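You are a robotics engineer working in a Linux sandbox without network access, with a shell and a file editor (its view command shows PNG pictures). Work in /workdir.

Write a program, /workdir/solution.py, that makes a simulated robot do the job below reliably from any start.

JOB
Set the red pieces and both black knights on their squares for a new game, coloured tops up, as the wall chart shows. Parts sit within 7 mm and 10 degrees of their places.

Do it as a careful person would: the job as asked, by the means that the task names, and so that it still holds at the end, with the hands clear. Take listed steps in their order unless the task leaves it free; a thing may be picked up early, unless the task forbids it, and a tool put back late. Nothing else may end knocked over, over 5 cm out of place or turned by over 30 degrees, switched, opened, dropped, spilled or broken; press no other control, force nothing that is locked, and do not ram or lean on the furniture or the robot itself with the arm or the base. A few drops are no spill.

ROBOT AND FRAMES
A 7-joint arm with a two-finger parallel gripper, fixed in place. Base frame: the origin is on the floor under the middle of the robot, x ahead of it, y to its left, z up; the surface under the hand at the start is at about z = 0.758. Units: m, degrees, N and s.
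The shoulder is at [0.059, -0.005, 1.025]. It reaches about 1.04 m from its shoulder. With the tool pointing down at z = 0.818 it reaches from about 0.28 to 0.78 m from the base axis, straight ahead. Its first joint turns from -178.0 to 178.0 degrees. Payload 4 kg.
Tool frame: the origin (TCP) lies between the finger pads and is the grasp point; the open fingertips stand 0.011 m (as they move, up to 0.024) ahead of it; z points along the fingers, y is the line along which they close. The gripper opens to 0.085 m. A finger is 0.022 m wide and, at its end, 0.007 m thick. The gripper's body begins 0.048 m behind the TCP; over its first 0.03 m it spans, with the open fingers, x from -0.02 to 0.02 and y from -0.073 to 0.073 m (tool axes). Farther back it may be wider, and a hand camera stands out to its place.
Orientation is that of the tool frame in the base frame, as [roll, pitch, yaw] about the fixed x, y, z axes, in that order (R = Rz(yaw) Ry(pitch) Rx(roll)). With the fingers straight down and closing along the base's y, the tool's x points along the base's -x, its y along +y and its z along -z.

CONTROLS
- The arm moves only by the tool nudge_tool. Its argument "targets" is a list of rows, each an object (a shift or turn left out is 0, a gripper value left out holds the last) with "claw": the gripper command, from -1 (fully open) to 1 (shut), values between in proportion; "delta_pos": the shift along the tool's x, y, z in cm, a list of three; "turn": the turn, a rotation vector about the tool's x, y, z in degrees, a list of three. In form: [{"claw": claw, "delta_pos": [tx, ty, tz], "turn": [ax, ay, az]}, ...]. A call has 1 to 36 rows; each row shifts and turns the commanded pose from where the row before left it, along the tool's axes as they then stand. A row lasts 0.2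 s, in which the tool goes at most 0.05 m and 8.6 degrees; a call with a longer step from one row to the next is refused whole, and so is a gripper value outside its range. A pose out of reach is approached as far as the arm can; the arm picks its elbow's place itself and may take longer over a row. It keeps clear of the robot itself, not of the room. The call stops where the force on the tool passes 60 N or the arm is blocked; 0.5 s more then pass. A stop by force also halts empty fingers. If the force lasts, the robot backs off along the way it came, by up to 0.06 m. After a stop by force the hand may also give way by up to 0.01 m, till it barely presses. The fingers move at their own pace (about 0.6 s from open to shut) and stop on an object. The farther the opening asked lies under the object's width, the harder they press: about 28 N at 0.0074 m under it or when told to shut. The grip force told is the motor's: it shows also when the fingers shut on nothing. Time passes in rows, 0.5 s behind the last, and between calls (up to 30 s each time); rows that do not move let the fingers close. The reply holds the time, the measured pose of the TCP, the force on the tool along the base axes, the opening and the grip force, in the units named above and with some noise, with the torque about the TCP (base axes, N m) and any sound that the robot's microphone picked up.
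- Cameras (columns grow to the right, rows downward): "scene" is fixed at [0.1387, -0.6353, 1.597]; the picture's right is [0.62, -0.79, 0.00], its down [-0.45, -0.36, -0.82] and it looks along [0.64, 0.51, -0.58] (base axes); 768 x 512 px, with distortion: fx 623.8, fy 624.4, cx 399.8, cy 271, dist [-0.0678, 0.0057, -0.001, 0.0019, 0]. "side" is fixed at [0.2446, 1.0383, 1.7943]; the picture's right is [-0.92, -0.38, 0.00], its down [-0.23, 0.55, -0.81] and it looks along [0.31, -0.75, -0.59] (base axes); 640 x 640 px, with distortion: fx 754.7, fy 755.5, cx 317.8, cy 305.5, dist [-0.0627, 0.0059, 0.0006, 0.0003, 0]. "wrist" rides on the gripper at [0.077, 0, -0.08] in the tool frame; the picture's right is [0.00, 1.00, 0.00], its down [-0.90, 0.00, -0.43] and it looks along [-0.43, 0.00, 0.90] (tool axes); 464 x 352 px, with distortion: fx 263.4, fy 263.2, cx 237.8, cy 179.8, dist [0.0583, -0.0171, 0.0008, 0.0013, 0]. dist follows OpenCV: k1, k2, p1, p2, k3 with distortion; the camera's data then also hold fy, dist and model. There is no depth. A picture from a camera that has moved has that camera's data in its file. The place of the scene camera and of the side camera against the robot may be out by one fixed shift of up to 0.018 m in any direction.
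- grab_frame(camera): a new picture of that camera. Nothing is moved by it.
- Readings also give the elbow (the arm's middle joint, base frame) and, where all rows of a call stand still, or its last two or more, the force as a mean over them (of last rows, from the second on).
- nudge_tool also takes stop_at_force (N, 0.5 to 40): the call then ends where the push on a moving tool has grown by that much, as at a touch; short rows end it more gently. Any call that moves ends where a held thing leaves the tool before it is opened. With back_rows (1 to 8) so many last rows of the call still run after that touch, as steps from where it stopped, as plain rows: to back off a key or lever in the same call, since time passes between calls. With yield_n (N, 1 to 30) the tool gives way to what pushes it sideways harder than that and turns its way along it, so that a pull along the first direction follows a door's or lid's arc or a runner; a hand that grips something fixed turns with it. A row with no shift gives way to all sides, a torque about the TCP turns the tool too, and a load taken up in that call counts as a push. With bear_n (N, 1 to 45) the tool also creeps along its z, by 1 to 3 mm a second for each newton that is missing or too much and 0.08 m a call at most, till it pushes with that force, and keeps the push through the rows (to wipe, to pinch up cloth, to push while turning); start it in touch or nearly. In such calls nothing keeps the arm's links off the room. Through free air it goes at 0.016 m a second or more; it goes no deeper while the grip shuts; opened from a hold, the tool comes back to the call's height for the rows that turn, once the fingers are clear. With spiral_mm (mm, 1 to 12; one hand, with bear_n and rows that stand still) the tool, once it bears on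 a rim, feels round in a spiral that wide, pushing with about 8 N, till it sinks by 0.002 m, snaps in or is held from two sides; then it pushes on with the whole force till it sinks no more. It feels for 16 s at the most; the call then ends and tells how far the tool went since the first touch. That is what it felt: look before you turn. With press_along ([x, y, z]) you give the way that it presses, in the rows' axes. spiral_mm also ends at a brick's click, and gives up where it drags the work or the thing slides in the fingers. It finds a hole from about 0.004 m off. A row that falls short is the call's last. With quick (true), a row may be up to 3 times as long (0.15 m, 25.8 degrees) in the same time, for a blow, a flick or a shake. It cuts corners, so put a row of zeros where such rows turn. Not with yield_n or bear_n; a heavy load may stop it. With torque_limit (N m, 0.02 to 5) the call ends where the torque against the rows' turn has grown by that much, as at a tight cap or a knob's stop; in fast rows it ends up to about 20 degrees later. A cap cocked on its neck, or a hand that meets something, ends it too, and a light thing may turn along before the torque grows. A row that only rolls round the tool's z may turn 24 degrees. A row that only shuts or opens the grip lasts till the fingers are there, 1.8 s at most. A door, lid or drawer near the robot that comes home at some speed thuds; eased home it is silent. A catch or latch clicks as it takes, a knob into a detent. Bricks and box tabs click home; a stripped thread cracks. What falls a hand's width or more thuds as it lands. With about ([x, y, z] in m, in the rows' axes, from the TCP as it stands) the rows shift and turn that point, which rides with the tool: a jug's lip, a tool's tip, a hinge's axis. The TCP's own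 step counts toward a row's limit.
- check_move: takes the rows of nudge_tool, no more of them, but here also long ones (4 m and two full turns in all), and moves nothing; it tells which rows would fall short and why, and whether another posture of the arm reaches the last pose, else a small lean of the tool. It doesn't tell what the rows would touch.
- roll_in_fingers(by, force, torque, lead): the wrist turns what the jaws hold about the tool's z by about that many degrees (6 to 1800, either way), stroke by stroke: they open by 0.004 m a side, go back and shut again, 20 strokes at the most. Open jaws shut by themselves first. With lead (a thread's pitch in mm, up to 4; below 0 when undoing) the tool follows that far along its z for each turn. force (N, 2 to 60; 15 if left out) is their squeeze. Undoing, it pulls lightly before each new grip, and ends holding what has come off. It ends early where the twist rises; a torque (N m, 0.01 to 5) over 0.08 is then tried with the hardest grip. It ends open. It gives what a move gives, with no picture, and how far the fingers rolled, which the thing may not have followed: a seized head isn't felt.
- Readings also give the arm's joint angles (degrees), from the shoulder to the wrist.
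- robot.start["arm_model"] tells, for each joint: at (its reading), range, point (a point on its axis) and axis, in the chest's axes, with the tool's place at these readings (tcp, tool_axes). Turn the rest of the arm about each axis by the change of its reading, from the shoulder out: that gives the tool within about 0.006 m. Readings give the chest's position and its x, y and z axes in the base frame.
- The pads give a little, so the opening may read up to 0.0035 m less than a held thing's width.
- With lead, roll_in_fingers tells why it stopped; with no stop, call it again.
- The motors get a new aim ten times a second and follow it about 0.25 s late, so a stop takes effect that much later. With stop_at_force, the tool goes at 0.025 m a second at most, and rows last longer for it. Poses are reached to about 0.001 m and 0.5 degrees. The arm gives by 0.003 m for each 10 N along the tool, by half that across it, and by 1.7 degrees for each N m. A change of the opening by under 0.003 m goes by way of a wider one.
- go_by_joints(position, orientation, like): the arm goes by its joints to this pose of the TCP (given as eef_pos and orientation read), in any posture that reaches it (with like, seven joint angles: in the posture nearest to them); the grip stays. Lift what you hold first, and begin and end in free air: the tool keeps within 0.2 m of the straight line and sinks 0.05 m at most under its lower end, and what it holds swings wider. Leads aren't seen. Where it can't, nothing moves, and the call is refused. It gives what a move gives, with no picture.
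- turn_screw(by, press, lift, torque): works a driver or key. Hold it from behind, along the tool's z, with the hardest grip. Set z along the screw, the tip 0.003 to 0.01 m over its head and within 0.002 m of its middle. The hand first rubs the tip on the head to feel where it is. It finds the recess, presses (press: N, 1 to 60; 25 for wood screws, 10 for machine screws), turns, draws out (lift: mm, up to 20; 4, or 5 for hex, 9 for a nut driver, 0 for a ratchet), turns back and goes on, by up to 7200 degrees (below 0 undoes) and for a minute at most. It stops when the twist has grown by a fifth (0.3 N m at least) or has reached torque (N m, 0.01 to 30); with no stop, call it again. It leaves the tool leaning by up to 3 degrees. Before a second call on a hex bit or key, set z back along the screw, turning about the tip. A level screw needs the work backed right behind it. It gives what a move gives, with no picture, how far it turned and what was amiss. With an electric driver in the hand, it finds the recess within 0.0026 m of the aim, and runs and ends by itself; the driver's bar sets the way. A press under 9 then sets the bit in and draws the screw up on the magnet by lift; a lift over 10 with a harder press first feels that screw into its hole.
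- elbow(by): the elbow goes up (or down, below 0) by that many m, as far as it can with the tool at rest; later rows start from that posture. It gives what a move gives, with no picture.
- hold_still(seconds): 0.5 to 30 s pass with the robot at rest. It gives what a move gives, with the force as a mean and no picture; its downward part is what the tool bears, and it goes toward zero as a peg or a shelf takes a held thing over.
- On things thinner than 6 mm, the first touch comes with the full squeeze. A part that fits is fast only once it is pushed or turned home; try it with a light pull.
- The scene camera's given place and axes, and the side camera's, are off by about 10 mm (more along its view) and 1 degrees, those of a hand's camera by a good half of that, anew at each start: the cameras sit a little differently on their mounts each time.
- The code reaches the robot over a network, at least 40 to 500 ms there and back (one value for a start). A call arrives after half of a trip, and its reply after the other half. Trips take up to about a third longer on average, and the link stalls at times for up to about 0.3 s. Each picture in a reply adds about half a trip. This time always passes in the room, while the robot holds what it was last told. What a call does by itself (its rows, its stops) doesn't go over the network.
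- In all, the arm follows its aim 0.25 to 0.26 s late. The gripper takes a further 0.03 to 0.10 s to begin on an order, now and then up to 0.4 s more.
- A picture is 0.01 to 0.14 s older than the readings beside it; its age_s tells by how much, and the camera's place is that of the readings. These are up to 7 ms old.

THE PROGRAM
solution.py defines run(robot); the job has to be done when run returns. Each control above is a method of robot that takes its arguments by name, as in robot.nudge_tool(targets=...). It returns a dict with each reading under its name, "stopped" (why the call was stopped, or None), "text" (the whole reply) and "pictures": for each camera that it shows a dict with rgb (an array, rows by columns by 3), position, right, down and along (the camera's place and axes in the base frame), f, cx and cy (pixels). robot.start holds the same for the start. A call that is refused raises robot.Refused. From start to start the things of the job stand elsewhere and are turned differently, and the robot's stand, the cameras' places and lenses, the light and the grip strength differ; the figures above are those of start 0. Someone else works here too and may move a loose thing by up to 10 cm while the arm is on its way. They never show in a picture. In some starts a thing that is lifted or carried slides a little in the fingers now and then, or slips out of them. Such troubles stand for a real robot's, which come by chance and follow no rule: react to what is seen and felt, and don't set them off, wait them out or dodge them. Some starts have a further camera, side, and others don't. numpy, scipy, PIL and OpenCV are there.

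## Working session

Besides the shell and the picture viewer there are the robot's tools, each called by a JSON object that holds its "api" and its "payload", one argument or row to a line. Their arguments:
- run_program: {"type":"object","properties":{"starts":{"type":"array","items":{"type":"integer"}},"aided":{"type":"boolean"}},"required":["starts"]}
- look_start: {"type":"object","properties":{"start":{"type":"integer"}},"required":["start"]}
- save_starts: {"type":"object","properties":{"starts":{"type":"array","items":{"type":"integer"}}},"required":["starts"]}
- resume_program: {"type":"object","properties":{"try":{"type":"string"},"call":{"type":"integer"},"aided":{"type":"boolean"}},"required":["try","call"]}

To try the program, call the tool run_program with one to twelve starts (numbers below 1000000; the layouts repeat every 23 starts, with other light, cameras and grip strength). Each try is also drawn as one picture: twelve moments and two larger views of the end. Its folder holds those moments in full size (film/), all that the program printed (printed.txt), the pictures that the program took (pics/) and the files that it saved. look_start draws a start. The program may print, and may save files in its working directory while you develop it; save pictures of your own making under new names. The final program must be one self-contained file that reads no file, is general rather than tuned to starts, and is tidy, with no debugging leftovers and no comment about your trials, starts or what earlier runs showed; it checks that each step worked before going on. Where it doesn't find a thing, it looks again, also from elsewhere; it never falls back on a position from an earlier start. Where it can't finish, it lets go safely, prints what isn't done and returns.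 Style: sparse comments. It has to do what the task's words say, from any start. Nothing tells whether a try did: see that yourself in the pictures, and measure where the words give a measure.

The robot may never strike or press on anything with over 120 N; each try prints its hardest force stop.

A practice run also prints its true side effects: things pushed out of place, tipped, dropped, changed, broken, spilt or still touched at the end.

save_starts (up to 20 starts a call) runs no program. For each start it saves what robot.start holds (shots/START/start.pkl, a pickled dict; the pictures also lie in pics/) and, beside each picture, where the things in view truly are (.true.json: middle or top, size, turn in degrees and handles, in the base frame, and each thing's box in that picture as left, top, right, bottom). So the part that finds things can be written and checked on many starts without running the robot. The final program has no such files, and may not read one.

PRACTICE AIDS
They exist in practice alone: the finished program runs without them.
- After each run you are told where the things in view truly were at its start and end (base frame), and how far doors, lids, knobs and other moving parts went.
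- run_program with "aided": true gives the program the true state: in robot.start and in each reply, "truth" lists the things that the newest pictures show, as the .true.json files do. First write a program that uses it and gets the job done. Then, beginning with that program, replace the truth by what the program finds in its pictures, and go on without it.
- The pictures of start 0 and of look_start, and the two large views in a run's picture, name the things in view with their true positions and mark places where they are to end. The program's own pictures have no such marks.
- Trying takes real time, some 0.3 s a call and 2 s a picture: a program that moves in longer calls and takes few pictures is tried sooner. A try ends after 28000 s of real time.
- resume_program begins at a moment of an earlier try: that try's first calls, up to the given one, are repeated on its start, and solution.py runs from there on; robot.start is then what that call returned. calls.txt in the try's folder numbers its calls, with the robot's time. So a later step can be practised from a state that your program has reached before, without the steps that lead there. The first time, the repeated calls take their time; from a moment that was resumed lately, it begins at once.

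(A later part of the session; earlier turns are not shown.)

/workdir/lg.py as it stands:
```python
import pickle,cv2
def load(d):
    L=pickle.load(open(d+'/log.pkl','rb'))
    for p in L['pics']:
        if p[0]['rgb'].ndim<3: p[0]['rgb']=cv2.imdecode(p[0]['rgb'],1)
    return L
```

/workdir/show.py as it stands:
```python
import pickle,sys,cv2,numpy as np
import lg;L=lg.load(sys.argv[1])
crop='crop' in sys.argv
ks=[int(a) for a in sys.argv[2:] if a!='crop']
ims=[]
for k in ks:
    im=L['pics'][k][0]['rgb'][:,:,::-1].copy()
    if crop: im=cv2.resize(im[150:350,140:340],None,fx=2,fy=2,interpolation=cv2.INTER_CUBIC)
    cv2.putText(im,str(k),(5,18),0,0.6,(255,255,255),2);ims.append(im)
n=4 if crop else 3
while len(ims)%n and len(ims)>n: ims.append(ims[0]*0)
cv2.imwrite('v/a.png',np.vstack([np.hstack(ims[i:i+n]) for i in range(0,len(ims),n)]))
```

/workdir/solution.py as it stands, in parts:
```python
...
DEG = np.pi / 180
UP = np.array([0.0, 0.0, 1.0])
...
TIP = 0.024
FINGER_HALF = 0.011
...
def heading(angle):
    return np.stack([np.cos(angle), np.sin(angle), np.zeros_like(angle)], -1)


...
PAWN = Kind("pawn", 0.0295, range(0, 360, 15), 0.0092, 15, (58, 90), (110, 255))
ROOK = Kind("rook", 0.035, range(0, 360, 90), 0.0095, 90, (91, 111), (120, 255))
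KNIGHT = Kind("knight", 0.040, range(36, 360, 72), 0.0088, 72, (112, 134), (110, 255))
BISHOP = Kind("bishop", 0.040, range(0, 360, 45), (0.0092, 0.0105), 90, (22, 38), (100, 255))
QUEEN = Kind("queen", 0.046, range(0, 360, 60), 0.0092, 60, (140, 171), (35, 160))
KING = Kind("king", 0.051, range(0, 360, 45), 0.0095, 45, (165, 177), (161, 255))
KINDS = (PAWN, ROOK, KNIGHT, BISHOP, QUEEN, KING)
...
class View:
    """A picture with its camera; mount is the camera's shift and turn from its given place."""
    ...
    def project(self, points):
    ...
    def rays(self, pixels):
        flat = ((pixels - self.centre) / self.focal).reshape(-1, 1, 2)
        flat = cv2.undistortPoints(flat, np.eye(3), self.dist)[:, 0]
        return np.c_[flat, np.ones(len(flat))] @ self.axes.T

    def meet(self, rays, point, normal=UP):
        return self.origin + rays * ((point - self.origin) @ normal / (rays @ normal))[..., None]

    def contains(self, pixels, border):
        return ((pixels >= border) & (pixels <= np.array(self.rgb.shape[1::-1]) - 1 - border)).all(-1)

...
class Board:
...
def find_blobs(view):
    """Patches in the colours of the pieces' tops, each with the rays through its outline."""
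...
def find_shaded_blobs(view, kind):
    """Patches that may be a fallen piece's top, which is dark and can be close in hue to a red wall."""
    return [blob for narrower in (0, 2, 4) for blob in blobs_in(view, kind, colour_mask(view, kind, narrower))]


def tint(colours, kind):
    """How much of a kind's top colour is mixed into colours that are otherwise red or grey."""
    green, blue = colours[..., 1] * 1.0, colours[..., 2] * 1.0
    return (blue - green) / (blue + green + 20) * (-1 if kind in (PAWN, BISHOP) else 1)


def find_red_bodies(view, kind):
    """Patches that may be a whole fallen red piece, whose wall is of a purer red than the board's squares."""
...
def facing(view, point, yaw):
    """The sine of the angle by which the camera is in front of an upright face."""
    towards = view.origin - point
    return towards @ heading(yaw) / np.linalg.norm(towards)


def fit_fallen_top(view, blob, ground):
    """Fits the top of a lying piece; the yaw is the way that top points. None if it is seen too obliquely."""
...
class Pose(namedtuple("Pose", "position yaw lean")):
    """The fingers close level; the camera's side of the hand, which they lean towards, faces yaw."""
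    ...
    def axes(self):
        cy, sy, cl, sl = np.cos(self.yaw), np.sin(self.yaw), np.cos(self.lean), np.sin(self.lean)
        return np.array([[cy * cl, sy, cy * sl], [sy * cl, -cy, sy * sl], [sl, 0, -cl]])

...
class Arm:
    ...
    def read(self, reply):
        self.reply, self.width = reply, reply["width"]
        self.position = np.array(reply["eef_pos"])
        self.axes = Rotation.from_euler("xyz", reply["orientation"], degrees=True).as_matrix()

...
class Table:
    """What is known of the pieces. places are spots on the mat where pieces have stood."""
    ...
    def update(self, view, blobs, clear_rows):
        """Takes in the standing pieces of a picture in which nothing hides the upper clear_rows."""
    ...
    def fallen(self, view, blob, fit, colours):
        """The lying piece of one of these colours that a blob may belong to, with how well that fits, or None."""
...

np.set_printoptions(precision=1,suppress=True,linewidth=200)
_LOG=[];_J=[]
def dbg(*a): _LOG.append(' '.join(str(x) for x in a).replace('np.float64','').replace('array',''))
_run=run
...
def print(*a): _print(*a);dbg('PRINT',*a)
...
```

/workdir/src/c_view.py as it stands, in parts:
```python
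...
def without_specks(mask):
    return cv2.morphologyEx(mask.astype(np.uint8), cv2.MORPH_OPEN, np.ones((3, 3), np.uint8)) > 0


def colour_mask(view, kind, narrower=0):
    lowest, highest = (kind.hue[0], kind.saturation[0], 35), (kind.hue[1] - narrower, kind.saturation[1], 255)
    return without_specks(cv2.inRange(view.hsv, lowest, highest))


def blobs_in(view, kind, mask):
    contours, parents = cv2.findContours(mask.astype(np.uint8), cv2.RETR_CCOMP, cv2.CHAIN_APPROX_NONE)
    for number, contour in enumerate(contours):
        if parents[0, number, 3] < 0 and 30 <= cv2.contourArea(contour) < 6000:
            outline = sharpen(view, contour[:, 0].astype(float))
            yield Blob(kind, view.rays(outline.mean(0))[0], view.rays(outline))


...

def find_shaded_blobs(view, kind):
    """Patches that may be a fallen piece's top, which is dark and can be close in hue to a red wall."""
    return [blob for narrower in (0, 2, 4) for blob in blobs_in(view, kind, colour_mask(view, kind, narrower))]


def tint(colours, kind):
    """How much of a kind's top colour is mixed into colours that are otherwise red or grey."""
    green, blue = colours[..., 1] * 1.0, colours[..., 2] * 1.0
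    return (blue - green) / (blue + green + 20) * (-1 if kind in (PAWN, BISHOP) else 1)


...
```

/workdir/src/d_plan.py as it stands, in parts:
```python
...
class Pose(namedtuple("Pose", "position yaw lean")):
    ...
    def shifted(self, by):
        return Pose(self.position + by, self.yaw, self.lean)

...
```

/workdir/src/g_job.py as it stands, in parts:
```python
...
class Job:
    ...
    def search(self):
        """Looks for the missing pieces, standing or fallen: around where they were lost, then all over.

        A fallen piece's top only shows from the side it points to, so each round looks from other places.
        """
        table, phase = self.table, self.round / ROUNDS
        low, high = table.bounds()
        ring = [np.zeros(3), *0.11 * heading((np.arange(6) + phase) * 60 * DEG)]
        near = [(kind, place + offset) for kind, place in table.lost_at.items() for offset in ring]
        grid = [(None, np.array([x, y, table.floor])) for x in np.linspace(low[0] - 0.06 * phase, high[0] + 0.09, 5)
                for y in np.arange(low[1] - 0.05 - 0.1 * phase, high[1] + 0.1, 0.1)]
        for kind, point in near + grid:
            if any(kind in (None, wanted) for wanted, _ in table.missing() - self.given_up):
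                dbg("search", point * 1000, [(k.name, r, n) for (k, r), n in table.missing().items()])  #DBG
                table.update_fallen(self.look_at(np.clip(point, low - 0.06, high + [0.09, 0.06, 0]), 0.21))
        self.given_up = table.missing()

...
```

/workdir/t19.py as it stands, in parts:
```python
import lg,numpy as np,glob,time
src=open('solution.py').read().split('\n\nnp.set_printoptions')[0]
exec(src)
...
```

```bash
cd /workdir && for s in 7 16; do echo "#### $s"; grep -v "   rows.*j \[.*\]  $" runs/022_start$s/dbg.txt | awk '/^   pic/{p=$2; next} /^search/{n++; next} {if(n) print "(" n " searches)"; n=0; print "[" p "] " $0}' | grep -v "force on the tool changed\|hover shift\|gripped\|touch dz\|  down" | cut -c1-170 | awk -v s=$s '/== [A-H][1-8]/{c++} (c<1 || /fallen|PRINT|raise|searches|gone|survey/){print}'; done
```

```text
#### 7
[7] calibration [-0.4 -4.9  3.9] [-0.4  0.3  0.1] [700.1 199.3 777. ] -0.07 [21, 21, 21, 15, 20, 21, 18]
[13] survey 32 []
[15] topple Pose(position=([0.7, 0.2, 0.8]), yaw=1.7453292519943295, lean=(-0.5235987755982988))
(4 searches)
[19] fallen queen [650.1 211.5 786.2] 104 1.03
[20] PROBE 0.704258425561153
[22] topple Pose(position=([0.7, 0.2, 0.8]), yaw=1.7453292519943295, lean=(-0.5235987755982988))
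(4 searches)
[26] fallen knight [647.7 201.4 785.8] 104 0.98
[27] PROBE 0.6812702884430644
[29] topple Pose(position=([0.7, 0.2, 0.8]), yaw=1.5707963267948966, lean=(-0.5235987755982988))
(3 searches)
[32] fallen pawn [658.8 201.1 786.2] 92 1.05
[33] PROBE 0.5598222136838961
[33] PROBE done [('queen', ([822.1,  37.3, 767.2])), ('knight', ([554.7, 137.5, 766.8])), ('pawn', ([560. , 260.2, 767.2]))]
(2 searches)
[35] fallen queen [822.9  37.4 767.2] 3 1.03
(1 searches)
[36] fallen knight [555.2 136.8 766.8] 6 0.95
(13 searches)
[49] fallen pawn [561.4 259.9 767.2] -3 0.94
[49] == raise queen 286.9
[50]   plan [800.   34.5 767.2] score 1.4 depth 0.004 lean 15 yaw 5>-40 gaps 0.007 0.007 goal [584.5 198.5 786.2] -40 True 15
[52]   after [-2.1 -2.3  0. ] 3.5 True
[52] == raise knight 318.6
[54]   plan [534.1 134.9 766.8] score 1.8 depth 0.006 lean 0 yaw 6>100 gaps 0.007 0.007 goal [661.6 195.4 785.8] 100 True 0
[57]   after [0.5 0.8 0. ] -0.1 True
[57] == raise pawn 355.3
[65] PRINT fallen pawn: the pawn is no longer where it was
(1 searches)
[67] fallen pawn [561.4 259.7 767.2] -3 0.96
[67] == raise queen 384.6
[68]   plan [582.8 197.  786.2] score 1.0 depth 0.001 lean -30 yaw -38>80 gaps 0.007 0.007 goal [742.1 183.5 777. ] 80 False 60
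[70]   after [ 0.5 -1.8  0. ] -7.3 True
[70] == raise knight 419.1
[71]   plan [662.4 196.7 785.8] score 1.1 depth -0.000 lean -35 yaw 101>80 gaps 0.007 0.007 goal [686.1 183.6 777. ] 80 False 55
[73]   after [ 0.3 -0.4  0. ] 34.5 True
[73] == raise pawn 451.8
[81] PRINT fallen pawn: the pawn is no longer where it was
(1 searches)
[83] fallen pawn [561.4 259.7 767.2] -3 0.95
[83] == raise pawn 480.5
[85]   plan [546.5 260.5 767.2] score 2.1 depth 0.004 lean 15 yaw -3>-20 gaps 0.005 0.007 goal [588.2 188.7 786.2] -20 True 15
[87]   after [1.  1.7 0. ] 0.7 True
[87] == raise pawn 512.6
[88]   plan [589.4 190.4 786.2] score 1.1 depth 0.002 lean -25 yaw -19>100 gaps 0.007 0.007 goal [602.1 215.2 777. ] 100 False 65
[90]   after [ 0.3 -0.4  0. ] 4.9 True
[144] PRINT E7: the pawn is no longer where it was
[190] survey 32 []
[190] PRINT All pieces stand on their squares.
#### 16
[7] calibration [ 5.6  2.5 -1.3] [-0.5  0.6 -0.4] [700.8 199.8 776.5] -0.01 [21, 21, 21, 15, 20, 21, 17]
[13] survey 32 []
[15] topple Pose(position=([0.7, 0.2, 0.8]), yaw=1.5707963267948966, lean=(-0.2617993877991494))
(42 searches)
[57] PROBE not lying
[59] topple Pose(position=([0.7, 0.2, 0.8]), yaw=1.7453292519943295, lean=(-0.5235987755982988))
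(42 searches)
[101] PROBE not lying
[103] topple Pose(position=([0.7, 0.2, 0.8]), yaw=1.5707963267948966, lean=(-0.5235987755982988))
(42 searches)
[145] PROBE not lying
[145] PROBE done []
(35 searches)
[261] survey 29 [('pawn', True, 1), ('knight', True, 1), ('queen', True, 1)]
(54 searches)
[319] survey 29 [('pawn', True, 1), ('knight', True, 1), ('queen', True, 1)]
(37 searches)
[356] fallen knight [691.5 188.7 785.3] 120 0.86
(17 searches)
[373] == raise knight 1526.2
[374] PRINT fallen knight: the fingers met something on their way down
[375] == raise knight 1547.7
[376] PRINT fallen knight: the fingers met something on their way down
[377] == raise knight 1567.5
[378] fallen pawn [666.3 187.1 785.7] 95 0.88
[380] == raise pawn 1597.9
[397] PRINT fallen pawn: the pawn is no longer where it was
(3 searches)
[401] fallen pawn [759.8 228.2 785.7] 103 0.89
[401] == raise pawn 1688.4
[411] PRINT fallen pawn: the pawn is no longer where it was
(47 searches)
[459] == raise knight 1906.8
[471] survey 30 [('pawn', True, 1), ('queen', True, 1)]
[471] PRINT Not done: queen on D8, pawn on H7
```

View /workdir/runs/022_start16/film.png

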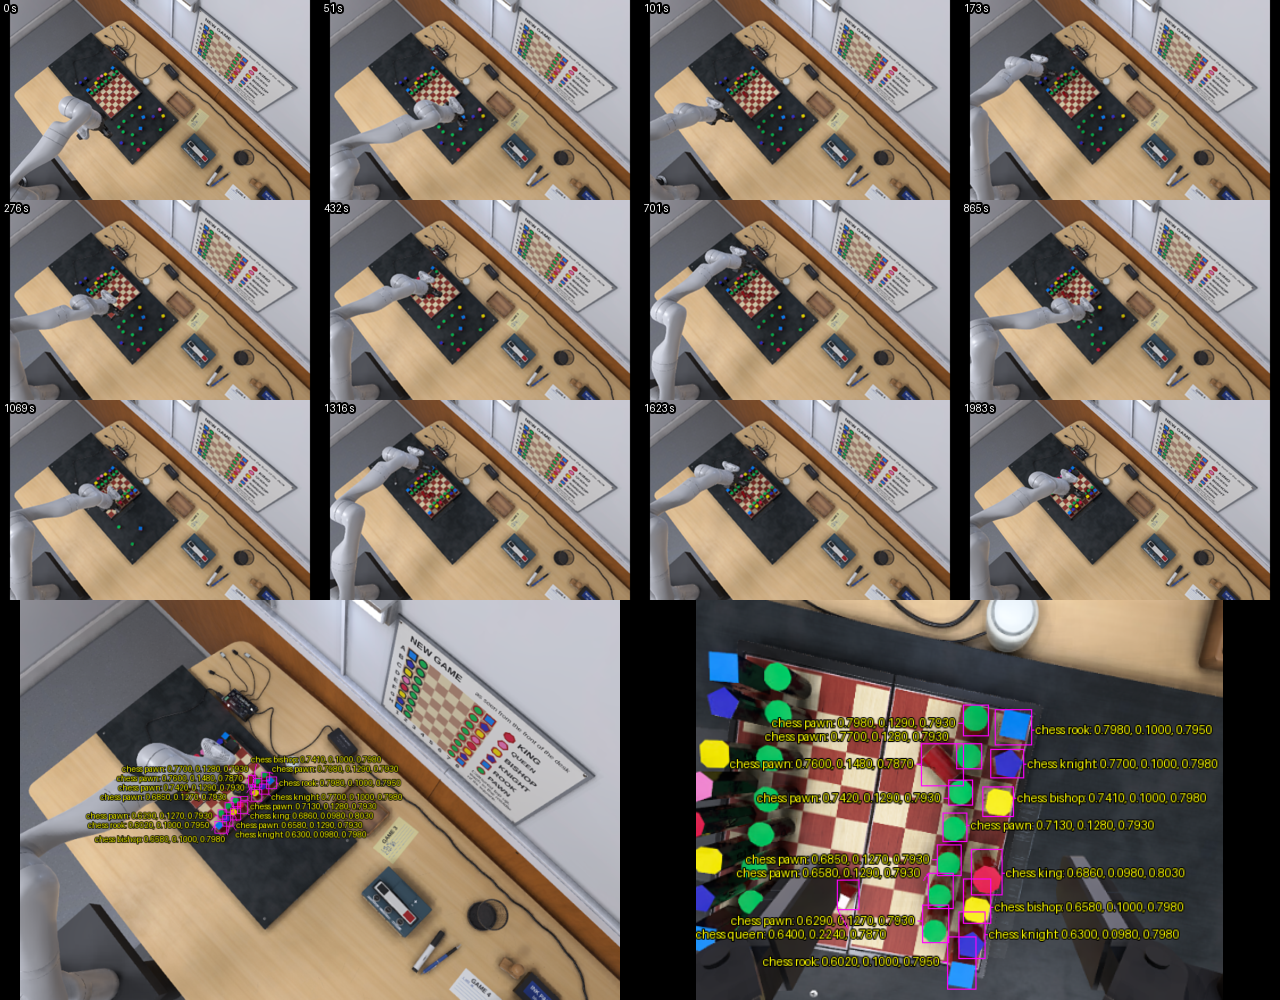

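```bash
cd /workdir && python3 show.py runs/022_start16 17 18 19 20 62 63 105 106 107
```

```text
(no output)
```

View /workdir/v/a.png

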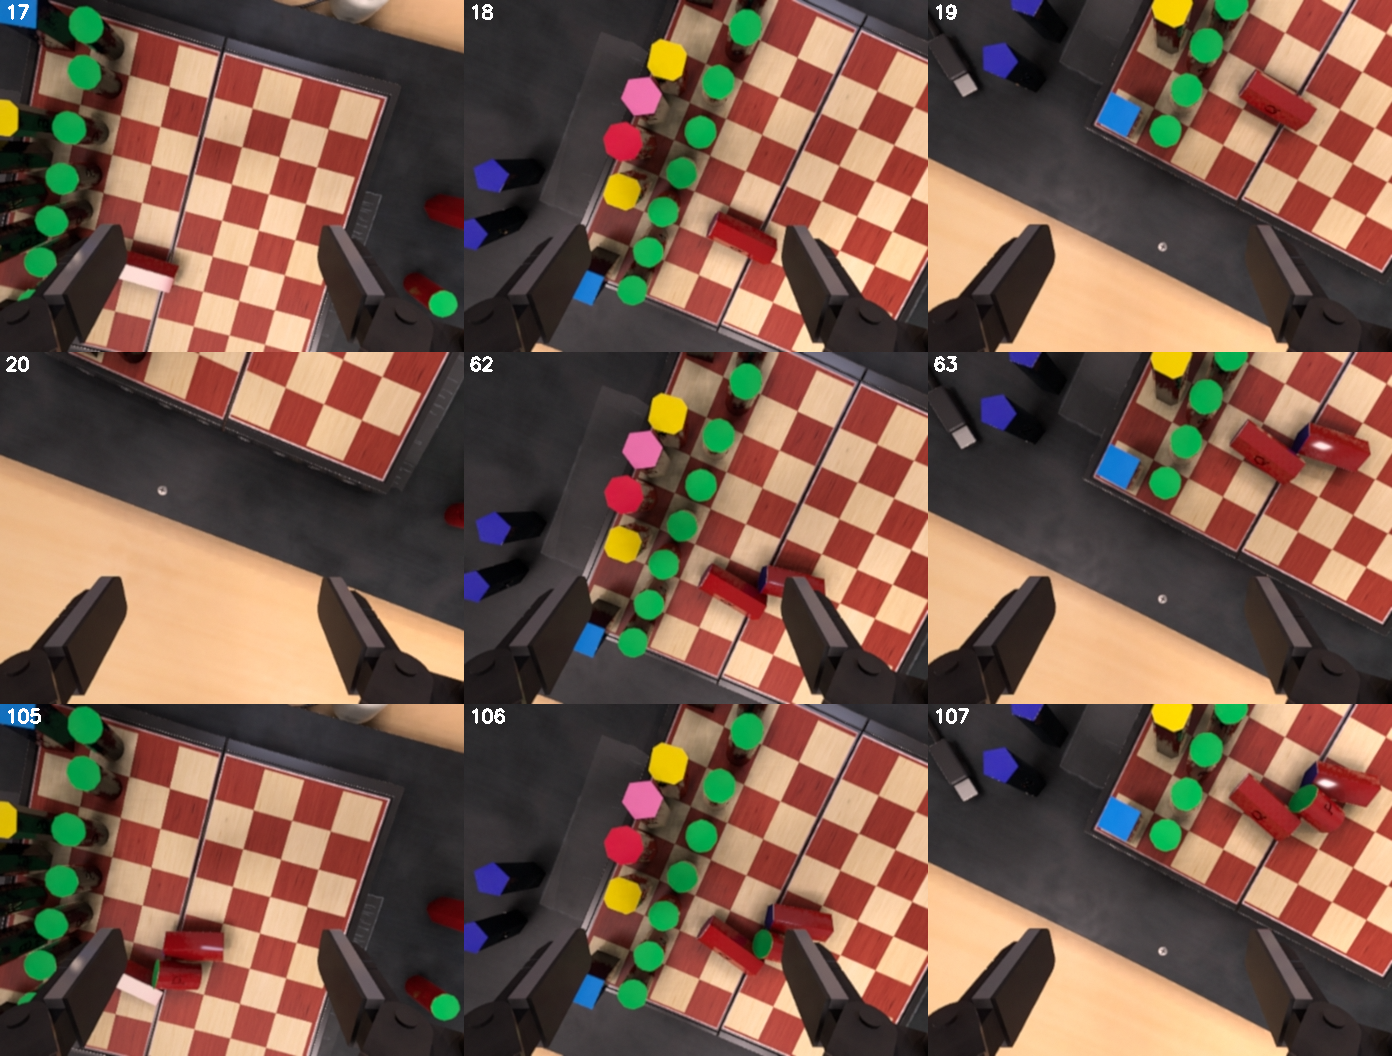

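```bash
cd /workdir && cat > t20.py <<'E'
import lg,numpy as np,cv2,sys,time
src=open('solution.py').read().split('\n\nnp.set_printoptions')[0]
def dbg(*a): pass
exec(src)
d,a,b,kn=sys.argv[1],int(sys.argv[2]),int(sys.argv[3]),sys.argv[4];P=np.array(sys.argv[5:8],float)/1000;kind=[k for k in KINDS if k.name==kn][0]
L=lg.load(d);T=Table(Board(*L['board']));ims=[];g=P[2]-kind.rest
for k in range(a,b):
    if L['pics'][k][3]: continue
    v=View(L['pics'][k][0],L['mount']);px=v.project(P);x,y=px.astype(int)
    if not v.contains(px,15): continue
    big=cv2.copyMakeBorder(v.rgb,40,40,40,40,0)
    im=cv2.resize(big[y:y+80,x:x+80,::-1],None,fx=3.5,fy=3.5,interpolation=cv2.INTER_CUBIC);txt=[str(k)]
    for nm,blobs,fit,col in (('B',find_red_bodies(v,kind),fit_fallen_body,(0,255,0)),('T',find_shaded_blobs(v,kind),fit_fallen_top,(255,255,0))):
      for bl in blobs:
        if np.linalg.norm(v.meet(bl.middle,P)-P)<(0.015 if nm=='B' else 0.032):
            o=v.project(v.origin+bl.rays)
            if 'raw' not in sys.argv:
                for q in o: cv2.circle(im,tuple(int(a) for a in (q-[x-40,y-40]+0.5)*3.5),0,col,-1)
            c=fit(v,bl,g);txt+=[f'{nm} {c.cover:.2f} {c.purity:.2f} {c.yaw/DEG:.0f}' if c else nm+' none']
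    for i,t in enumerate(txt): cv2.putText(im,t,(5,14+14*i),0,0.45,(255,255,255),1)
    ims.append(im)
ims=ims[:20]
while len(ims)%5: ims.append(ims[0]*0)
cv2.imwrite('v/a.png',np.vstack([np.hstack(ims[i:i+5]) for i in range(0,len(ims),5)]))
E
python3 t20.py runs/022_start16 16 58 queen 648 213 786
```

```text
(no output)
```

View /workdir/v/a.png

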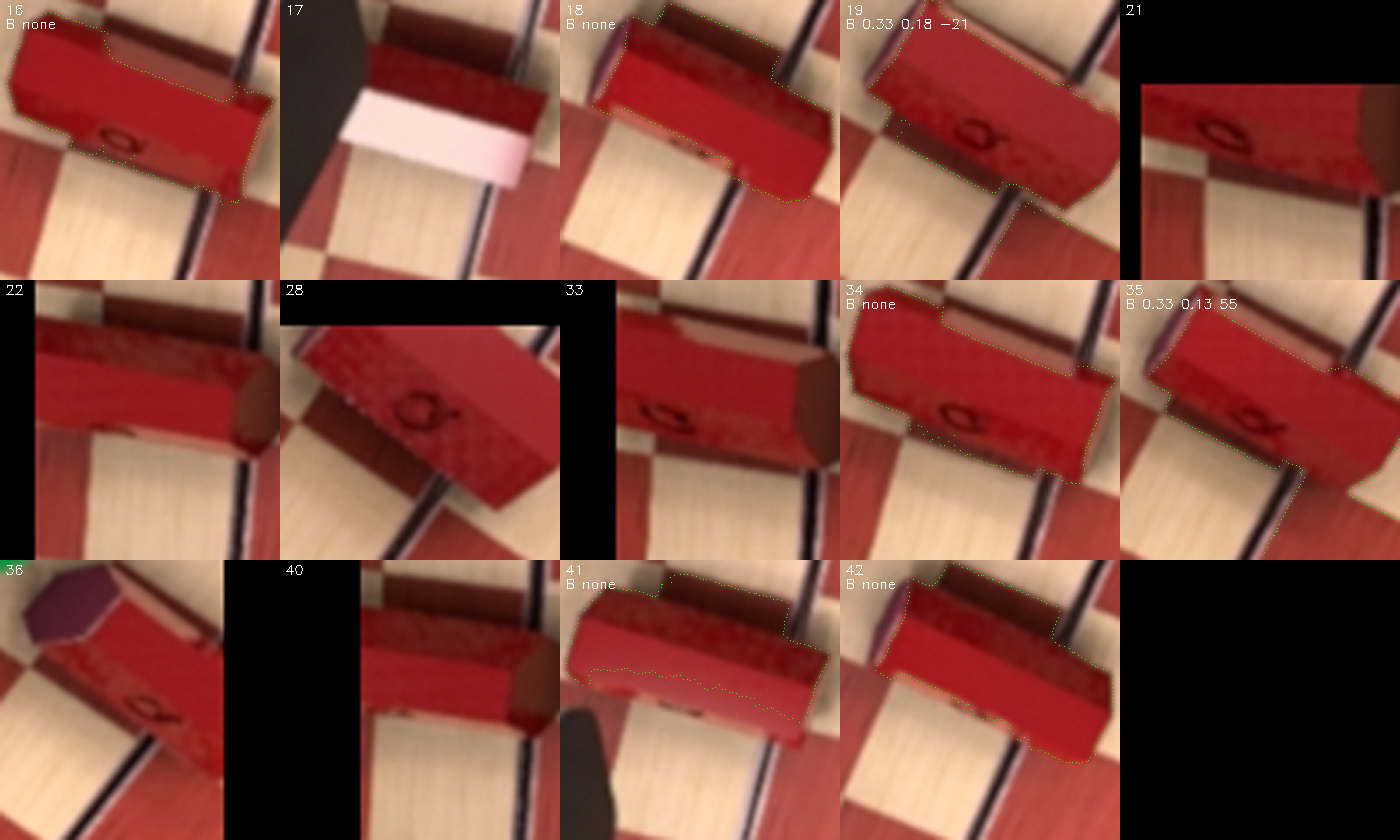

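```bash
cd /workdir && cat > t21.py <<'E'
import lg,numpy as np,cv2,sys,re
src=open('solution.py').read().split('\n\nnp.set_printoptions')[0]
def dbg(*a): pass
exec(src)
np.set_printoptions(precision=2,suppress=True,linewidth=200)
CASES=[('022_start16',16,58,QUEEN,(646.5,214,785.7),93),('022_start7',16,21,QUEEN,(650.1,211.5,786.2),104),('022_start7',34,51,QUEEN,(822.9,37.4,767.2),3),('022_start7',52,69,QUEEN,(600.9,182.8,786.2),-38),
('013_start3',14,80,KING,(643.7,59,786.7),-38),('013_start3',14,80,ROOK,(665.8,160,786.7),-32),('013_start3',14,80,BISHOP,(738.3,187.1,786.4),142),('013_start3',14,80,PAWN,(724.6,116.6,786.4),101),('013_start3',14,80,KNIGHT,(618.7,371.3,767),-35),
('022_start7',23,28,KNIGHT,(647.7,201.4,785.8),104),('021_start5',25,72,BISHOP,(653.4,203.8,785.7),101),('021_start7',22,28,ROOK,(651.8,199.2,786.5),108)]
if __name__=='__main__':
  cache={}
  for d,a,b,kind,m,yaw in CASES:
    L=cache.get(d) or lg.load('runs/'+d);cache[d]=L;yaw*=DEG;top=np.array(m)/1000+heading(yaw)*kind.height/2;out=[]
    for k in range(a,min(b,len(L['pics']))):
        if L['pics'][k][3]: continue
        v=View(L['pics'][k][0],L['mount']);px=v.project(top)
        if facing(v,top,yaw)>0.24 and v.contains(px,10):
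            x,y=px.round().astype(int)
            qs=[(c.cover+c.purity)/2 for bl in find_shaded_blobs(v,kind) if np.linalg.norm(v.meet(bl.middle,top)-top)<0.008 for c in [fit_fallen_top(v,bl,m[2]/1000-kind.rest)] if c]
            out.append(f"{k}:f{facing(v,top,yaw):.2f} hsv{v.hsv[y,x].tolist()} t{tint(v.rgb[y,x],kind):.2f} q{max(qs,default=0):.2f}")
    print(d,kind.name,'\n   ','\n    '.join(out[:6]))
E
python3 t21.py
```

```text
022_start16 queen 
    36:f0.58 hsv[7, 108, 134] t-0.06 q0.00
    43:f0.54 hsv[8, 116, 68] t-0.08 q0.00
022_start7 queen 
    19:f0.26 hsv[167, 127, 94] t0.16 q0.88
    20:f0.48 hsv[168, 146, 63] t0.17 q1.00
022_start7 queen 
    35:f0.25 hsv[162, 133, 121] t0.22 q0.90
    50:f0.30 hsv[162, 133, 125] t0.22 q0.86
022_start7 queen 
    52:f0.47 hsv[163, 134, 110] t0.21 q0.91
    53:f0.30 hsv[164, 126, 134] t0.19 q0.93
    68:f0.47 hsv[164, 136, 105] t0.20 q0.80
013_start3 king 
    20:f0.29 hsv[174, 197, 127] t0.20 q0.79
    31:f0.43 hsv[174, 207, 127] t0.24 q0.85
013_start3 rook 
    15:f0.47 hsv[108, 214, 151] t0.31 q0.99
    20:f0.46 hsv[107, 234, 149] t0.31 q0.96
013_start3 bishop 
    17:f0.44 hsv[27, 255, 142] t0.87 q0.89
    27:f0.43 hsv[29, 248, 110] t0.80 q0.98
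013_start3 pawn 
    16:f0.41 hsv[70, 212, 89] t0.33 q1.00
    17:f0.47 hsv[70, 222, 86] t0.34 q0.98
013_start3 knight 
    16:f0.59 hsv[120, 205, 87] t0.54 q0.96
    17:f0.27 hsv[120, 191, 88] t0.51 q0.95
    22:f0.36 hsv[120, 198, 71] t0.53 q0.95
    27:f0.39 hsv[119, 197, 101] t0.53 q0.95
022_start7 knight 
    26:f0.33 hsv[121, 180, 58] t0.43 q0.93
    27:f0.48 hsv[121, 197, 48] t0.47 q0.89
021_start5 bishop 
    28:f0.30 hsv[24, 242, 78] t0.68 q0.64
    37:f0.40 hsv[24, 252, 81] t0.73 q0.82
    44:f0.34 hsv[24, 244, 69] t0.69 q0.52
    51:f0.25 hsv[24, 220, 115] t0.63 q0.00
    52:f0.57 hsv[160, 20, 39] t-0.03 q0.00
021_start7 rook 
    25:f0.37 hsv[106, 234, 97] t0.27 q0.97
    26:f0.48 hsv[105, 244, 72] t0.26 q1.00
```

```bash
cd /workdir && python3 - <<'E'
import lg,numpy as np,cv2
src=open('solution.py').read().split('\n\nnp.set_printoptions')[0]
exec(src)
L=lg.load('runs/022_start16');v=View(L['pics'][36][0],L['mount']);x,y=v.project(np.array([0.648,0.213,0.786])).astype(int)
x,y=x-40+20,y-40+14
print(v.hsv[y-2:y+3,x-3:x+4].reshape(-1,3).mean(0),v.rgb[y-2:y+3,x-3:x+4].reshape(-1,3).mean(0),v.focal,v.centre)
print(v.meet(v.rays(np.array([x,y],float))[0],UP*0.7857))
for k in (16,34,19): 
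    v=View(L['pics'][k][0],L['mount']);x,y=v.project(np.array([0.646,0.213,0.795])).astype(int);print(k,v.hsv[y,x],v.rgb[y,x])
E
python3 show.py runs/022_start16 36 37 43
```

```text
[173.77142857 161.62857143  81.42857143] [81.42857143 29.8        40.54285714] [263.4 263.2] [237.8 179.8]
[0.65534982 0.23588745 0.7857    ]
16 [  2 200 116] [114  31  23]
34 [  1 226 104] [102  12  11]
19 [  1 226  98] [95 11  9]
```

View /workdir/v/a.png

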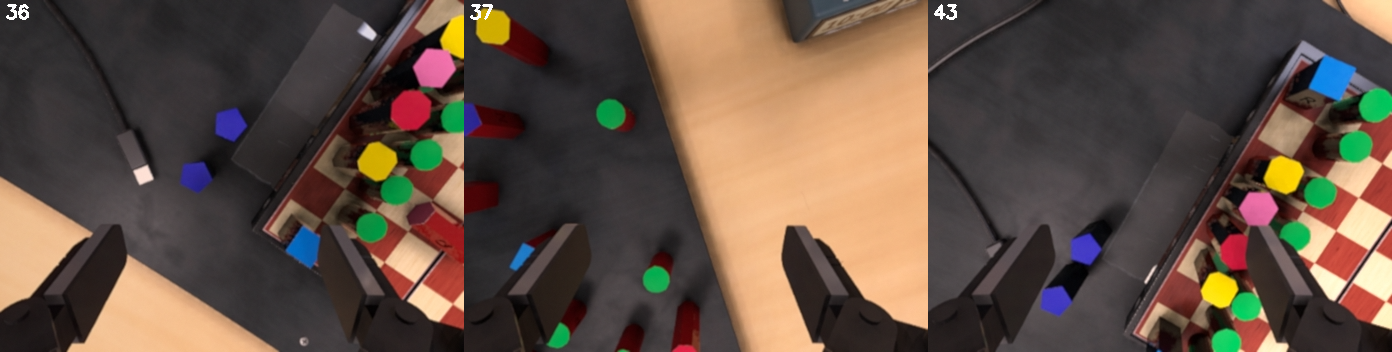

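```bash
cd /workdir && python3 - <<'E'
def sub(f,a,b):
    s=open(f).read(); assert s.count(a)==1,(f,a); open(f,'w').write(s.replace(a,b))
s=open('src/c_view.py').read()
a=s.index('def colour_mask');b=s.index('def blobs_in')
s=s[:a]+'''def colour_mask(view, kind, below=0, above=0, deeper=0):
    """Where a kind's colour shows; its range of hues can be stretched and that of saturations shifted."""
    hue, saturation, brightness = np.moveaxis(view.hsv.astype(int), -1, 0)
    lowest, highest = kind.hue[0] - below, kind.hue[1] + above
    return without_specks(((hue - lowest) % 180 <= highest - lowest) & (brightness >= 35)
                          & (saturation >= kind.saturation[0] + deeper) & (saturation <= kind.saturation[1] + deeper))


'''+s[b:]
a=s.index('def find_shaded_blobs');b=s.index('def tint')
s=s[:a]+'''def find_shaded_blobs(view, kind):
    """Patches that may be a fallen piece's top, which is tinged by its surroundings and may be close to a red wall."""
    leeways = (0, 0, 0), (0, -2, 0), (0, -4, 0), (2, 2, 25), (4, 4, 35), (6, 6, 45)
    return [blob for leeway in leeways for blob in blobs_in(view, kind, colour_mask(view, kind, *leeway))]


'''+s[b:]
open('src/c_view.py','w').write(s)
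sub('src/g_job.py','''        ring = [np.zeros(3), *0.11 * heading((np.arange(6) + phase) * 60 * DEG)]
        near = [(kind, place + offset) for kind, place in table.lost_at.items() for offset in ring]
''','''        rings = [radius * heading((k + phase) * 360 * DEG / count)
                 for radius, count in ((0.0, 1), (0.1, 6), (0.16, 9)) for k in range(count)]
        near = [(kind, place + offset) for kind, place in table.lost_at.items() for offset in rings]
''')
E
python3 build.py; sed -i "s/(646.5,214,785.7),93)/(651,214,785.7),80)/" t21.py; python3 t21.py | tr -d '\n' | sed 's/0[12][0-9]_start/\n&/g; s/ hsv\[[^]]*\] t[-0-9.]*//g; s/    */ /g'; echo; python3 t15.py runs/022_start16 16 57 queen king
```

```text
022_start16 queen 36:f0.54 q1.00 43:f0.60 q0.00
022_start7 queen 19:f0.26 q0.93 20:f0.48 q1.00
022_start7 queen 35:f0.25 q0.97 50:f0.30 q0.92
022_start7 queen 52:f0.47 q0.91 53:f0.30 q0.93 68:f0.47 q0.80
013_start3 king 20:f0.29 q0.79 31:f0.43 q0.85
013_start3 rook 15:f0.47 q1.00 20:f0.46 q0.99
013_start3 bishop 17:f0.44 q0.96 27:f0.43 q0.98
013_start3 pawn 16:f0.41 q1.00 17:f0.47 q1.00
013_start3 knight 16:f0.59 q0.98 17:f0.27 q0.96 22:f0.36 q0.95 27:f0.39 q0.97
022_start7 knight 26:f0.33 q0.96 27:f0.48 q0.89
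021_start5 bishop 28:f0.30 q0.95 37:f0.40 q1.00 44:f0.34 q0.93 51:f0.25 q0.91 52:f0.57 q0.00
021_start7 rook 25:f0.37 q0.97 26:f0.48 q1.00
36 top  queen [654.6 214.5 785.7] 86 1.15
0.5263687996637254
```

```bash
cd /workdir && cat > t22.py <<'E'
import lg,numpy as np,cv2,sys,time
src=open('solution.py').read().split('\n\nnp.set_printoptions')[0]
def dbg(*a): pass
exec(src)
np.set_printoptions(precision=1,suppress=True,linewidth=200)
for d in sys.argv[1:]:
  L=lg.load(d);T=Table(Board(*L['board']));t0=time.time();n=0;out=[]
  for k,(p,r,q,h) in enumerate(L['pics']):
    if k<8: continue
    v=View(p,L['mount'])
    if h: continue
    T.update(v,find_blobs(v),v.project(np.array(r['eef_pos'])+Pose(*q).axes@[FINGER_HALF,0,TIP])[1]-8)
    if k<14 or r['width']<0.08: continue
    n+=1
    for kind in KINDS:
        for nm,fit,blobs in (('top',fit_fallen_top,find_shaded_blobs(v,kind)),('body',fit_fallen_body,find_red_bodies(v,kind))):
            fs=sorted(filter(None,(T.fallen(v,bl,fit,[True,False]) for bl in blobs)),key=lambda f:-f[1])
            for pc,qu in fs[:1]:
                if qu>0.78: out.append(f'{k} {nm} {kind.name} {pc.top*1000} {qu:.2f}')
  print(d,n,round((time.time()-t0)/n,2),out,flush=True)
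E
timeout 560 python3 t22.py runs/017_start1[0-7] > /tmp/a1.txt & timeout 560 python3 t22.py runs/018_start{101,19,20,202,303,404,505,606} > /tmp/a2.txt; wait; cat /tmp/a1.txt /tmp/a2.txt
```

```text
runs/017_start10 24 0.73 []
runs/017_start11 24 0.79 []
runs/017_start12 24 0.7 []
runs/017_start13 26 0.64 []
runs/017_start14 24 0.84 ['44 top queen [ 639.6 -175.7  767. ] 0.85']
runs/017_start15 23 0.82 []
runs/017_start16 27 1.26 []
runs/017_start17 28 0.73 []
runs/018_start101 24 0.71 []
runs/018_start19 22 0.78 []
runs/018_start20 27 0.69 []
runs/018_start202 25 0.74 []
runs/018_start303 24 0.71 []
runs/018_start404 24 0.69 []
runs/018_start505 23 0.81 []
runs/018_start606 23 0.67 []
```

```bash
cd /workdir && python3 build.py dev_hide2.py && python3 -c "import solution"
```

```text
(no output)
```

{"api": "run_program", "payload": {
  "starts": [16,17]
}}

```text
start 16: the program ran to its end; ended at 1254 s after 654 calls; force stops 0; side effects: none; picture: runs/023_start16/film.png
truly, at the start (base frame, m): chess pawn middle [0.586, 0.007, 0.773], turned -165.0 degrees; chess pawn middle [0.63, -0.161, 0.773], turned 138.0 degrees; chess pawn middle [0.586, -0.031, 0.773], turned -26.0 degrees; chess pawn middle [0.629, 0.012, 0.773], turned 103.0 degrees; chess pawn middle [0.613, -0.081, 0.773], turned -7.0 degrees; chess pawn middle [0.749, -0.169, 0.773], turned -161.0 degrees; chess pawn middle [0.579, -0.119, 0.773], turned -144.0 degrees; chess pawn middle [0.686, 0.005, 0.773], turned -89.0 degrees; chess rook middle [0.726, -0.049, 0.775], turned 158.0 degrees; chess knight middle [0.77, -0.085, 0.778], turned 0.0 degrees; chess bishop middle [0.751, 0.008, 0.778], turned -46.0 degrees; chess queen middle [0.825, -0.083, 0.781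], turned -170.0 degrees; chess king middle [0.583, -0.168, 0.783], turned -113.0 degrees; chess bishop middle [0.814, -0.124, 0.778], turned 155.0 degrees; chess knight middle [0.539, -0.073, 0.778], turned -50.0 degrees; chess rook middle [0.671, -0.086, 0.775], turned -138.0 degrees
truly, at the end (base frame, m): chess pawn middle [0.602, 0.131, 0.793], turned 145.0 degrees; chess pawn middle [0.715, 0.128, 0.793], turned 168.0 degrees; chess pawn middle [0.769, 0.129, 0.793], turned 34.0 degrees; chess pawn middle [0.685, 0.129, 0.793], turned 120.0 degrees; chess pawn middle [0.66, 0.129, 0.793], turned -45.0 degrees; chess pawn middle [0.799, 0.128, 0.793], turned -172.0 degrees; chess pawn middle [0.63, 0.128, 0.793], turned 178.0 degrees; chess pawn middle [0.742, 0.129, 0.793], turned -138.0 degrees; chess rook middle [0.797, 0.1, 0.795], turned -180.0 degrees; chess knight middle [0.771, 0.099, 0.798], turned -163.0 degrees; chess bishop middle [0.658, 0.1, 0.798], turned -89.0 degrees; chess queen middle [0.715, 0.099, 0.801], turned 30.0 degrees; chess king middle [0.686, 0.1, 0.803], turned -90.0 degrees; chess bishop middle [0.743, 0.1, 0.798], turned 179.0 degrees; chess knight middle [0.63, 0.1, 0.798], turned -18.0 degrees; chess rook middle [0.601, 0.099, 0.795], turned -90.0 degrees
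fallen queen: the fingers find no room
All pieces stand on their squares.

start 17: the program ran to its end; ended at 1690 s after 1060 calls; force stops 0; side effects: none; picture: runs/023_start17/film.png
truly, at the start (base frame, m): chess pawn middle [0.709, -0.093, 0.773], turned 150.0 degrees; chess pawn middle [0.669, -0.05, 0.773], turned -52.0 degrees; chess pawn middle [0.75, -0.004, 0.773], turned -171.0 degrees; chess pawn middle [0.62, 0.003, 0.773], turned 77.0 degrees; chess pawn middle [0.767, -0.046, 0.773], turned 83.0 degrees; chess pawn middle [0.556, -0.022, 0.773], turned 48.0 degrees; chess pawn middle [0.658, 0.009, 0.773], turned 59.0 degrees; chess pawn middle [0.698, -0.012, 0.773], turned -2.0 degrees; chess rook middle [0.802, 0.015, 0.775], turned -119.0 degrees; chess knight middle [0.668, -0.16, 0.778], turned 112.0 degrees; chess bishop middle [0.724, -0.049, 0.778], turned -35.0 degrees; chess queen middle [0.811, -0.057, 0.781], turned 112.0 degrees; chess king middle [0.536, -0.071, 0.783], turned -100.0 degrees; chess bishop middle [0.63, -0.05, 0.778], turned -165.0 degrees; chess knight middle [0.653, -0.118, 0.778], turned -83.0 degrees; chess rook middle [0.58, -0.101, 0.775], turned 171.0 degrees
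truly, at the end (base frame, m): chess pawn middle [0.742, 0.128, 0.793], turned 116.0 degrees; chess pawn middle [0.685, 0.127, 0.793], turned -22.0 degrees; chess pawn middle [0.769, 0.13, 0.793], turned 160.0 degrees; chess pawn middle [0.63, 0.127, 0.793], turned 96.0 degrees; chess pawn middle [0.797, 0.128, 0.793], turned 10.0 degrees; chess pawn middle [0.56, 0.26, 0.767], turned 87.0 degrees; chess pawn middle [0.657, 0.128, 0.793], turned 16.0 degrees; chess pawn middle [0.714, 0.127, 0.793], turned 8.0 degrees; chess rook middle [0.799, 0.101, 0.795], turned -90.0 degrees; chess knight middle [0.769, 0.099, 0.798], turned 125.0 degrees; chess bishop middle [0.741, 0.1, 0.798], turned -1.0 degrees; chess queen middle [0.592, 0.164, 0.788], turned -151.0 degrees; chess king middle [0.686, 0.1, 0.803], turned -45.0 degrees; chess bishop middle [0.658, 0.1, 0.798], turned 180.0 degrees; chess knight middle [0.611, 0.19, 0.786], turned -135.0 degrees; chess rook middle [0.603, 0.1, 0.795], turned 180.0 degrees
fallen queen: the fingers met something on their way down
fallen queen: the fingers met something on their way down
fallen queen: the fingers met something on their way down
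fallen queen: the fingers met something on their way down
fallen queen: the fingers met something on their way down
H8: stopped in row 18: the held thing left the tool; the commanded pose is now the measured one
fallen queen: the fingers met something on their way down
fallen queen: the fingers met something on their way down
fallen queen: the fingers met something on their way down
fallen queen: the fingers met something on their way down
fallen queen: the fingers met something on their way down
fallen queen: the fingers met something on their way down
fallen queen: the fingers met something on their way down
fallen queen: the fingers met something on their way down
fallen queen: the fingers met something on their way down
fallen queen: the fingers met something on their way down
fallen queen: the fingers met something on their way down
fallen queen: the fingers met something on their way down
Not done: queen on D8, knight on G8, pawn on H7
```

```bash
cd /workdir && for s in 16 17; do echo "#### $s"; grep -v "   rows.*j \[.*\]  $" runs/023_start$s/dbg.txt | awk '/^   pic/{p=$2; next} /^search/{n++; next} {if(n) print "(" n " searches)"; n=0; print "[" p "] " $0}' | grep -v "force on the tool changed\|hover shift\|gripped\|touch dz\|  down" | cut -c1-170 | awk -v s=$s '/== [A-H][1-8]/{c++} (c<1){print}' | head -48; done
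```

```text
#### 16
[7] calibration [ 5.4  2.7 -1.2] [-0.5  0.7 -0.5] [700.7 199.8 776.5] 0.03 [21, 21, 21, 15, 20, 21, 17]
[13] survey 32 []
[15] topple Pose(position=([0.7, 0.2, 0.8]), yaw=1.5707963267948966, lean=(-0.2617993877991494))
(51 searches)
[66] PROBE not lying
[68] topple Pose(position=([0.7, 0.2, 0.8]), yaw=1.7453292519943295, lean=(-0.5235987755982988))
(4 searches)
[72] fallen queen [679.9 230.1 785.7] 101 1.02
(26 searches)
[98] fallen knight [656.6 225.9 785.3] 105 1.06
[99] PROBE inf
[101] topple Pose(position=([0.7, 0.2, 0.8]), yaw=1.9198621771937625, lean=(-0.6108652381980153))
(4 searches)
[105] fallen pawn [709.2 200.8 785.7] 106 0.95
[108] PROBE 0.7725843810925814
[108] PROBE done [('pawn', ([560.4, 260.4, 766.7]))]
(1 searches)
[109] fallen pawn [561.4 264.1 766.7] -3 0.95
[109] == raise queen 478.0
[112] PRINT fallen queen: the fingers find no room
[113] == raise knight 495.6
[114]   plan [663.6 207.4 785.3] score 6.0 depth 0.006 lean 0 yaw 18>10 gaps 0.004 0.007 goal [606.2 195.8 785.3] 100 True 0
[116]   after [-3.3 -0.1  0. ] -5.1 True
[116] == raise pawn 524.2
[118]   plan [546.7 264.8 766.7] score 2.8 depth 0.007 lean 0 yaw -3>-80 gaps 0.005 0.007 goal [712.2 198.6 785.7] -80 True 0
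[120]   after [0.9 0.  0. ] 0.6 True
[120] == raise queen 564.1
[127]   plan [682.8 207.3 785.7] score 4.2 depth 0.002 lean -25 yaw 97>100 gaps 0.004 0.007 goal [658.7 215.5 776.5] 100 False 65
[129]   after [ 1.2 -0.9  0. ] 1.9 True
[129] == raise knight 621.4
[130]   plan [599.9 194.9 785.3] score 1.3 depth -0.000 lean -35 yaw 89>100 gaps 0.007 0.007 goal [602.7 215.5 776.5] 100 False 55
[132]   after [ 1.3 -1.4  0. ] -34.5 True
[132] == raise pawn 656.0
[133]   plan [712.9 198.8 785.7] score 1.3 depth 0.000 lean -35 yaw -80>80 gaps 0.007 0.007 goal [714.7 184.  776.5] 80 False 55
[135]   after [ 1.1 -2.4  0. ] 7.1 True
#### 17
[7] calibration [ 0.5 -3.4 -5.9] [0.2 0.2 0.5] [699.2 199.4 776.9] -0.0 [21, 21, 21, 15, 21, 21, 17]
[13] survey 32 []
[15] topple Pose(position=([0.7, 0.2, 0.8]), yaw=1.5707963267948966, lean=(-0.4363323129985824))
[15]    rows 25 miss [-0.   0.   0.8] [0.1 0.1 0.1] w 0.0091 j [28.6, 63.4, -3.9, 32.2, 24.8, 97.5, 59.6] stopped in row 25: the held thing left the tool; the commanded p
[15] PROBE stopped in row 25: the held thing left the tool; the commanded pose is now the measured one
[17] topple Pose(position=([0.7, 0.2, 0.8]), yaw=1.7453292519943295, lean=(-0.5235987755982988))
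(3 searches)
[20] fallen queen [661.3 197.  786.1] 86 0.85
(53 searches)
[73] PROBE not lying
[75] topple Pose(position=([0.7, 0.2, 0.8]), yaw=1.9198621771937625, lean=(-0.6108652381980153))
(4 searches)
[79] fallen pawn [702.5 200.4 786.1] 110 1.03
[80] PROBE 0.8685132207119208
[80] PROBE done [('pawn', ([559. , 260.1, 767.1]))]
(56 searches)
[136] == raise queen 489.2
[137]   plan [641.7 178.7 786.1] score 1.4 depth 0.007 lean 0 yaw 67>-40 gaps 0.007 0.007 goal [583.6 198.4 786.1] -40 True 0
[137] PRINT fallen queen: the fingers met something on their way down
[138] == raise queen 507.4
[141]   plan [638.7 179.6 786.1] score 1.4 depth 0.007 lean 0 yaw 63>-40 gaps 0.007 0.007 goal [583.6 198.4 786.1] -40 True 0
[141] PRINT fallen queen: the fingers met something on their way down
[142] == raise queen 528.1
[146]   plan [653.4 174.2 786.1] score 1.6 depth 0.007 lean 0 yaw 78>-40 gaps 0.007 0.007 goal [583.6 198.4 786.1] -40 True 0
[148]   after [ 9.9 10.6  0. ] -5.8 True
[148] == raise queen 564.1
[149]   plan [594.3 209.3 786.1] score 0.9 depth 0.000 lean -35 yaw -47>80 gaps 0.007 0.007 goal [713.2 215.1 776.9] 80 False 55
[149] PRINT fallen queen: the fingers met something on their way down
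[150] == raise queen 581.6
[151]   plan [592.7 207.8 786.1] score 0.9 depth 0.000 lean -35 yaw -45>80 gaps 0.007 0.007 goal [713.2 215.1 776.9] 80 False 55
[151] PRINT fallen queen: the fingers met something on their way down
[152] == raise queen 598.5
[153]   plan [593.8 209.1 786.1] score 0.9 depth 0.000 lean -35 yaw -47>80 gaps 0.007 0.007 goal [713.2 215.1 776.9] 80 False 55
[153] PRINT fallen queen: the fingers met something on their way down
```

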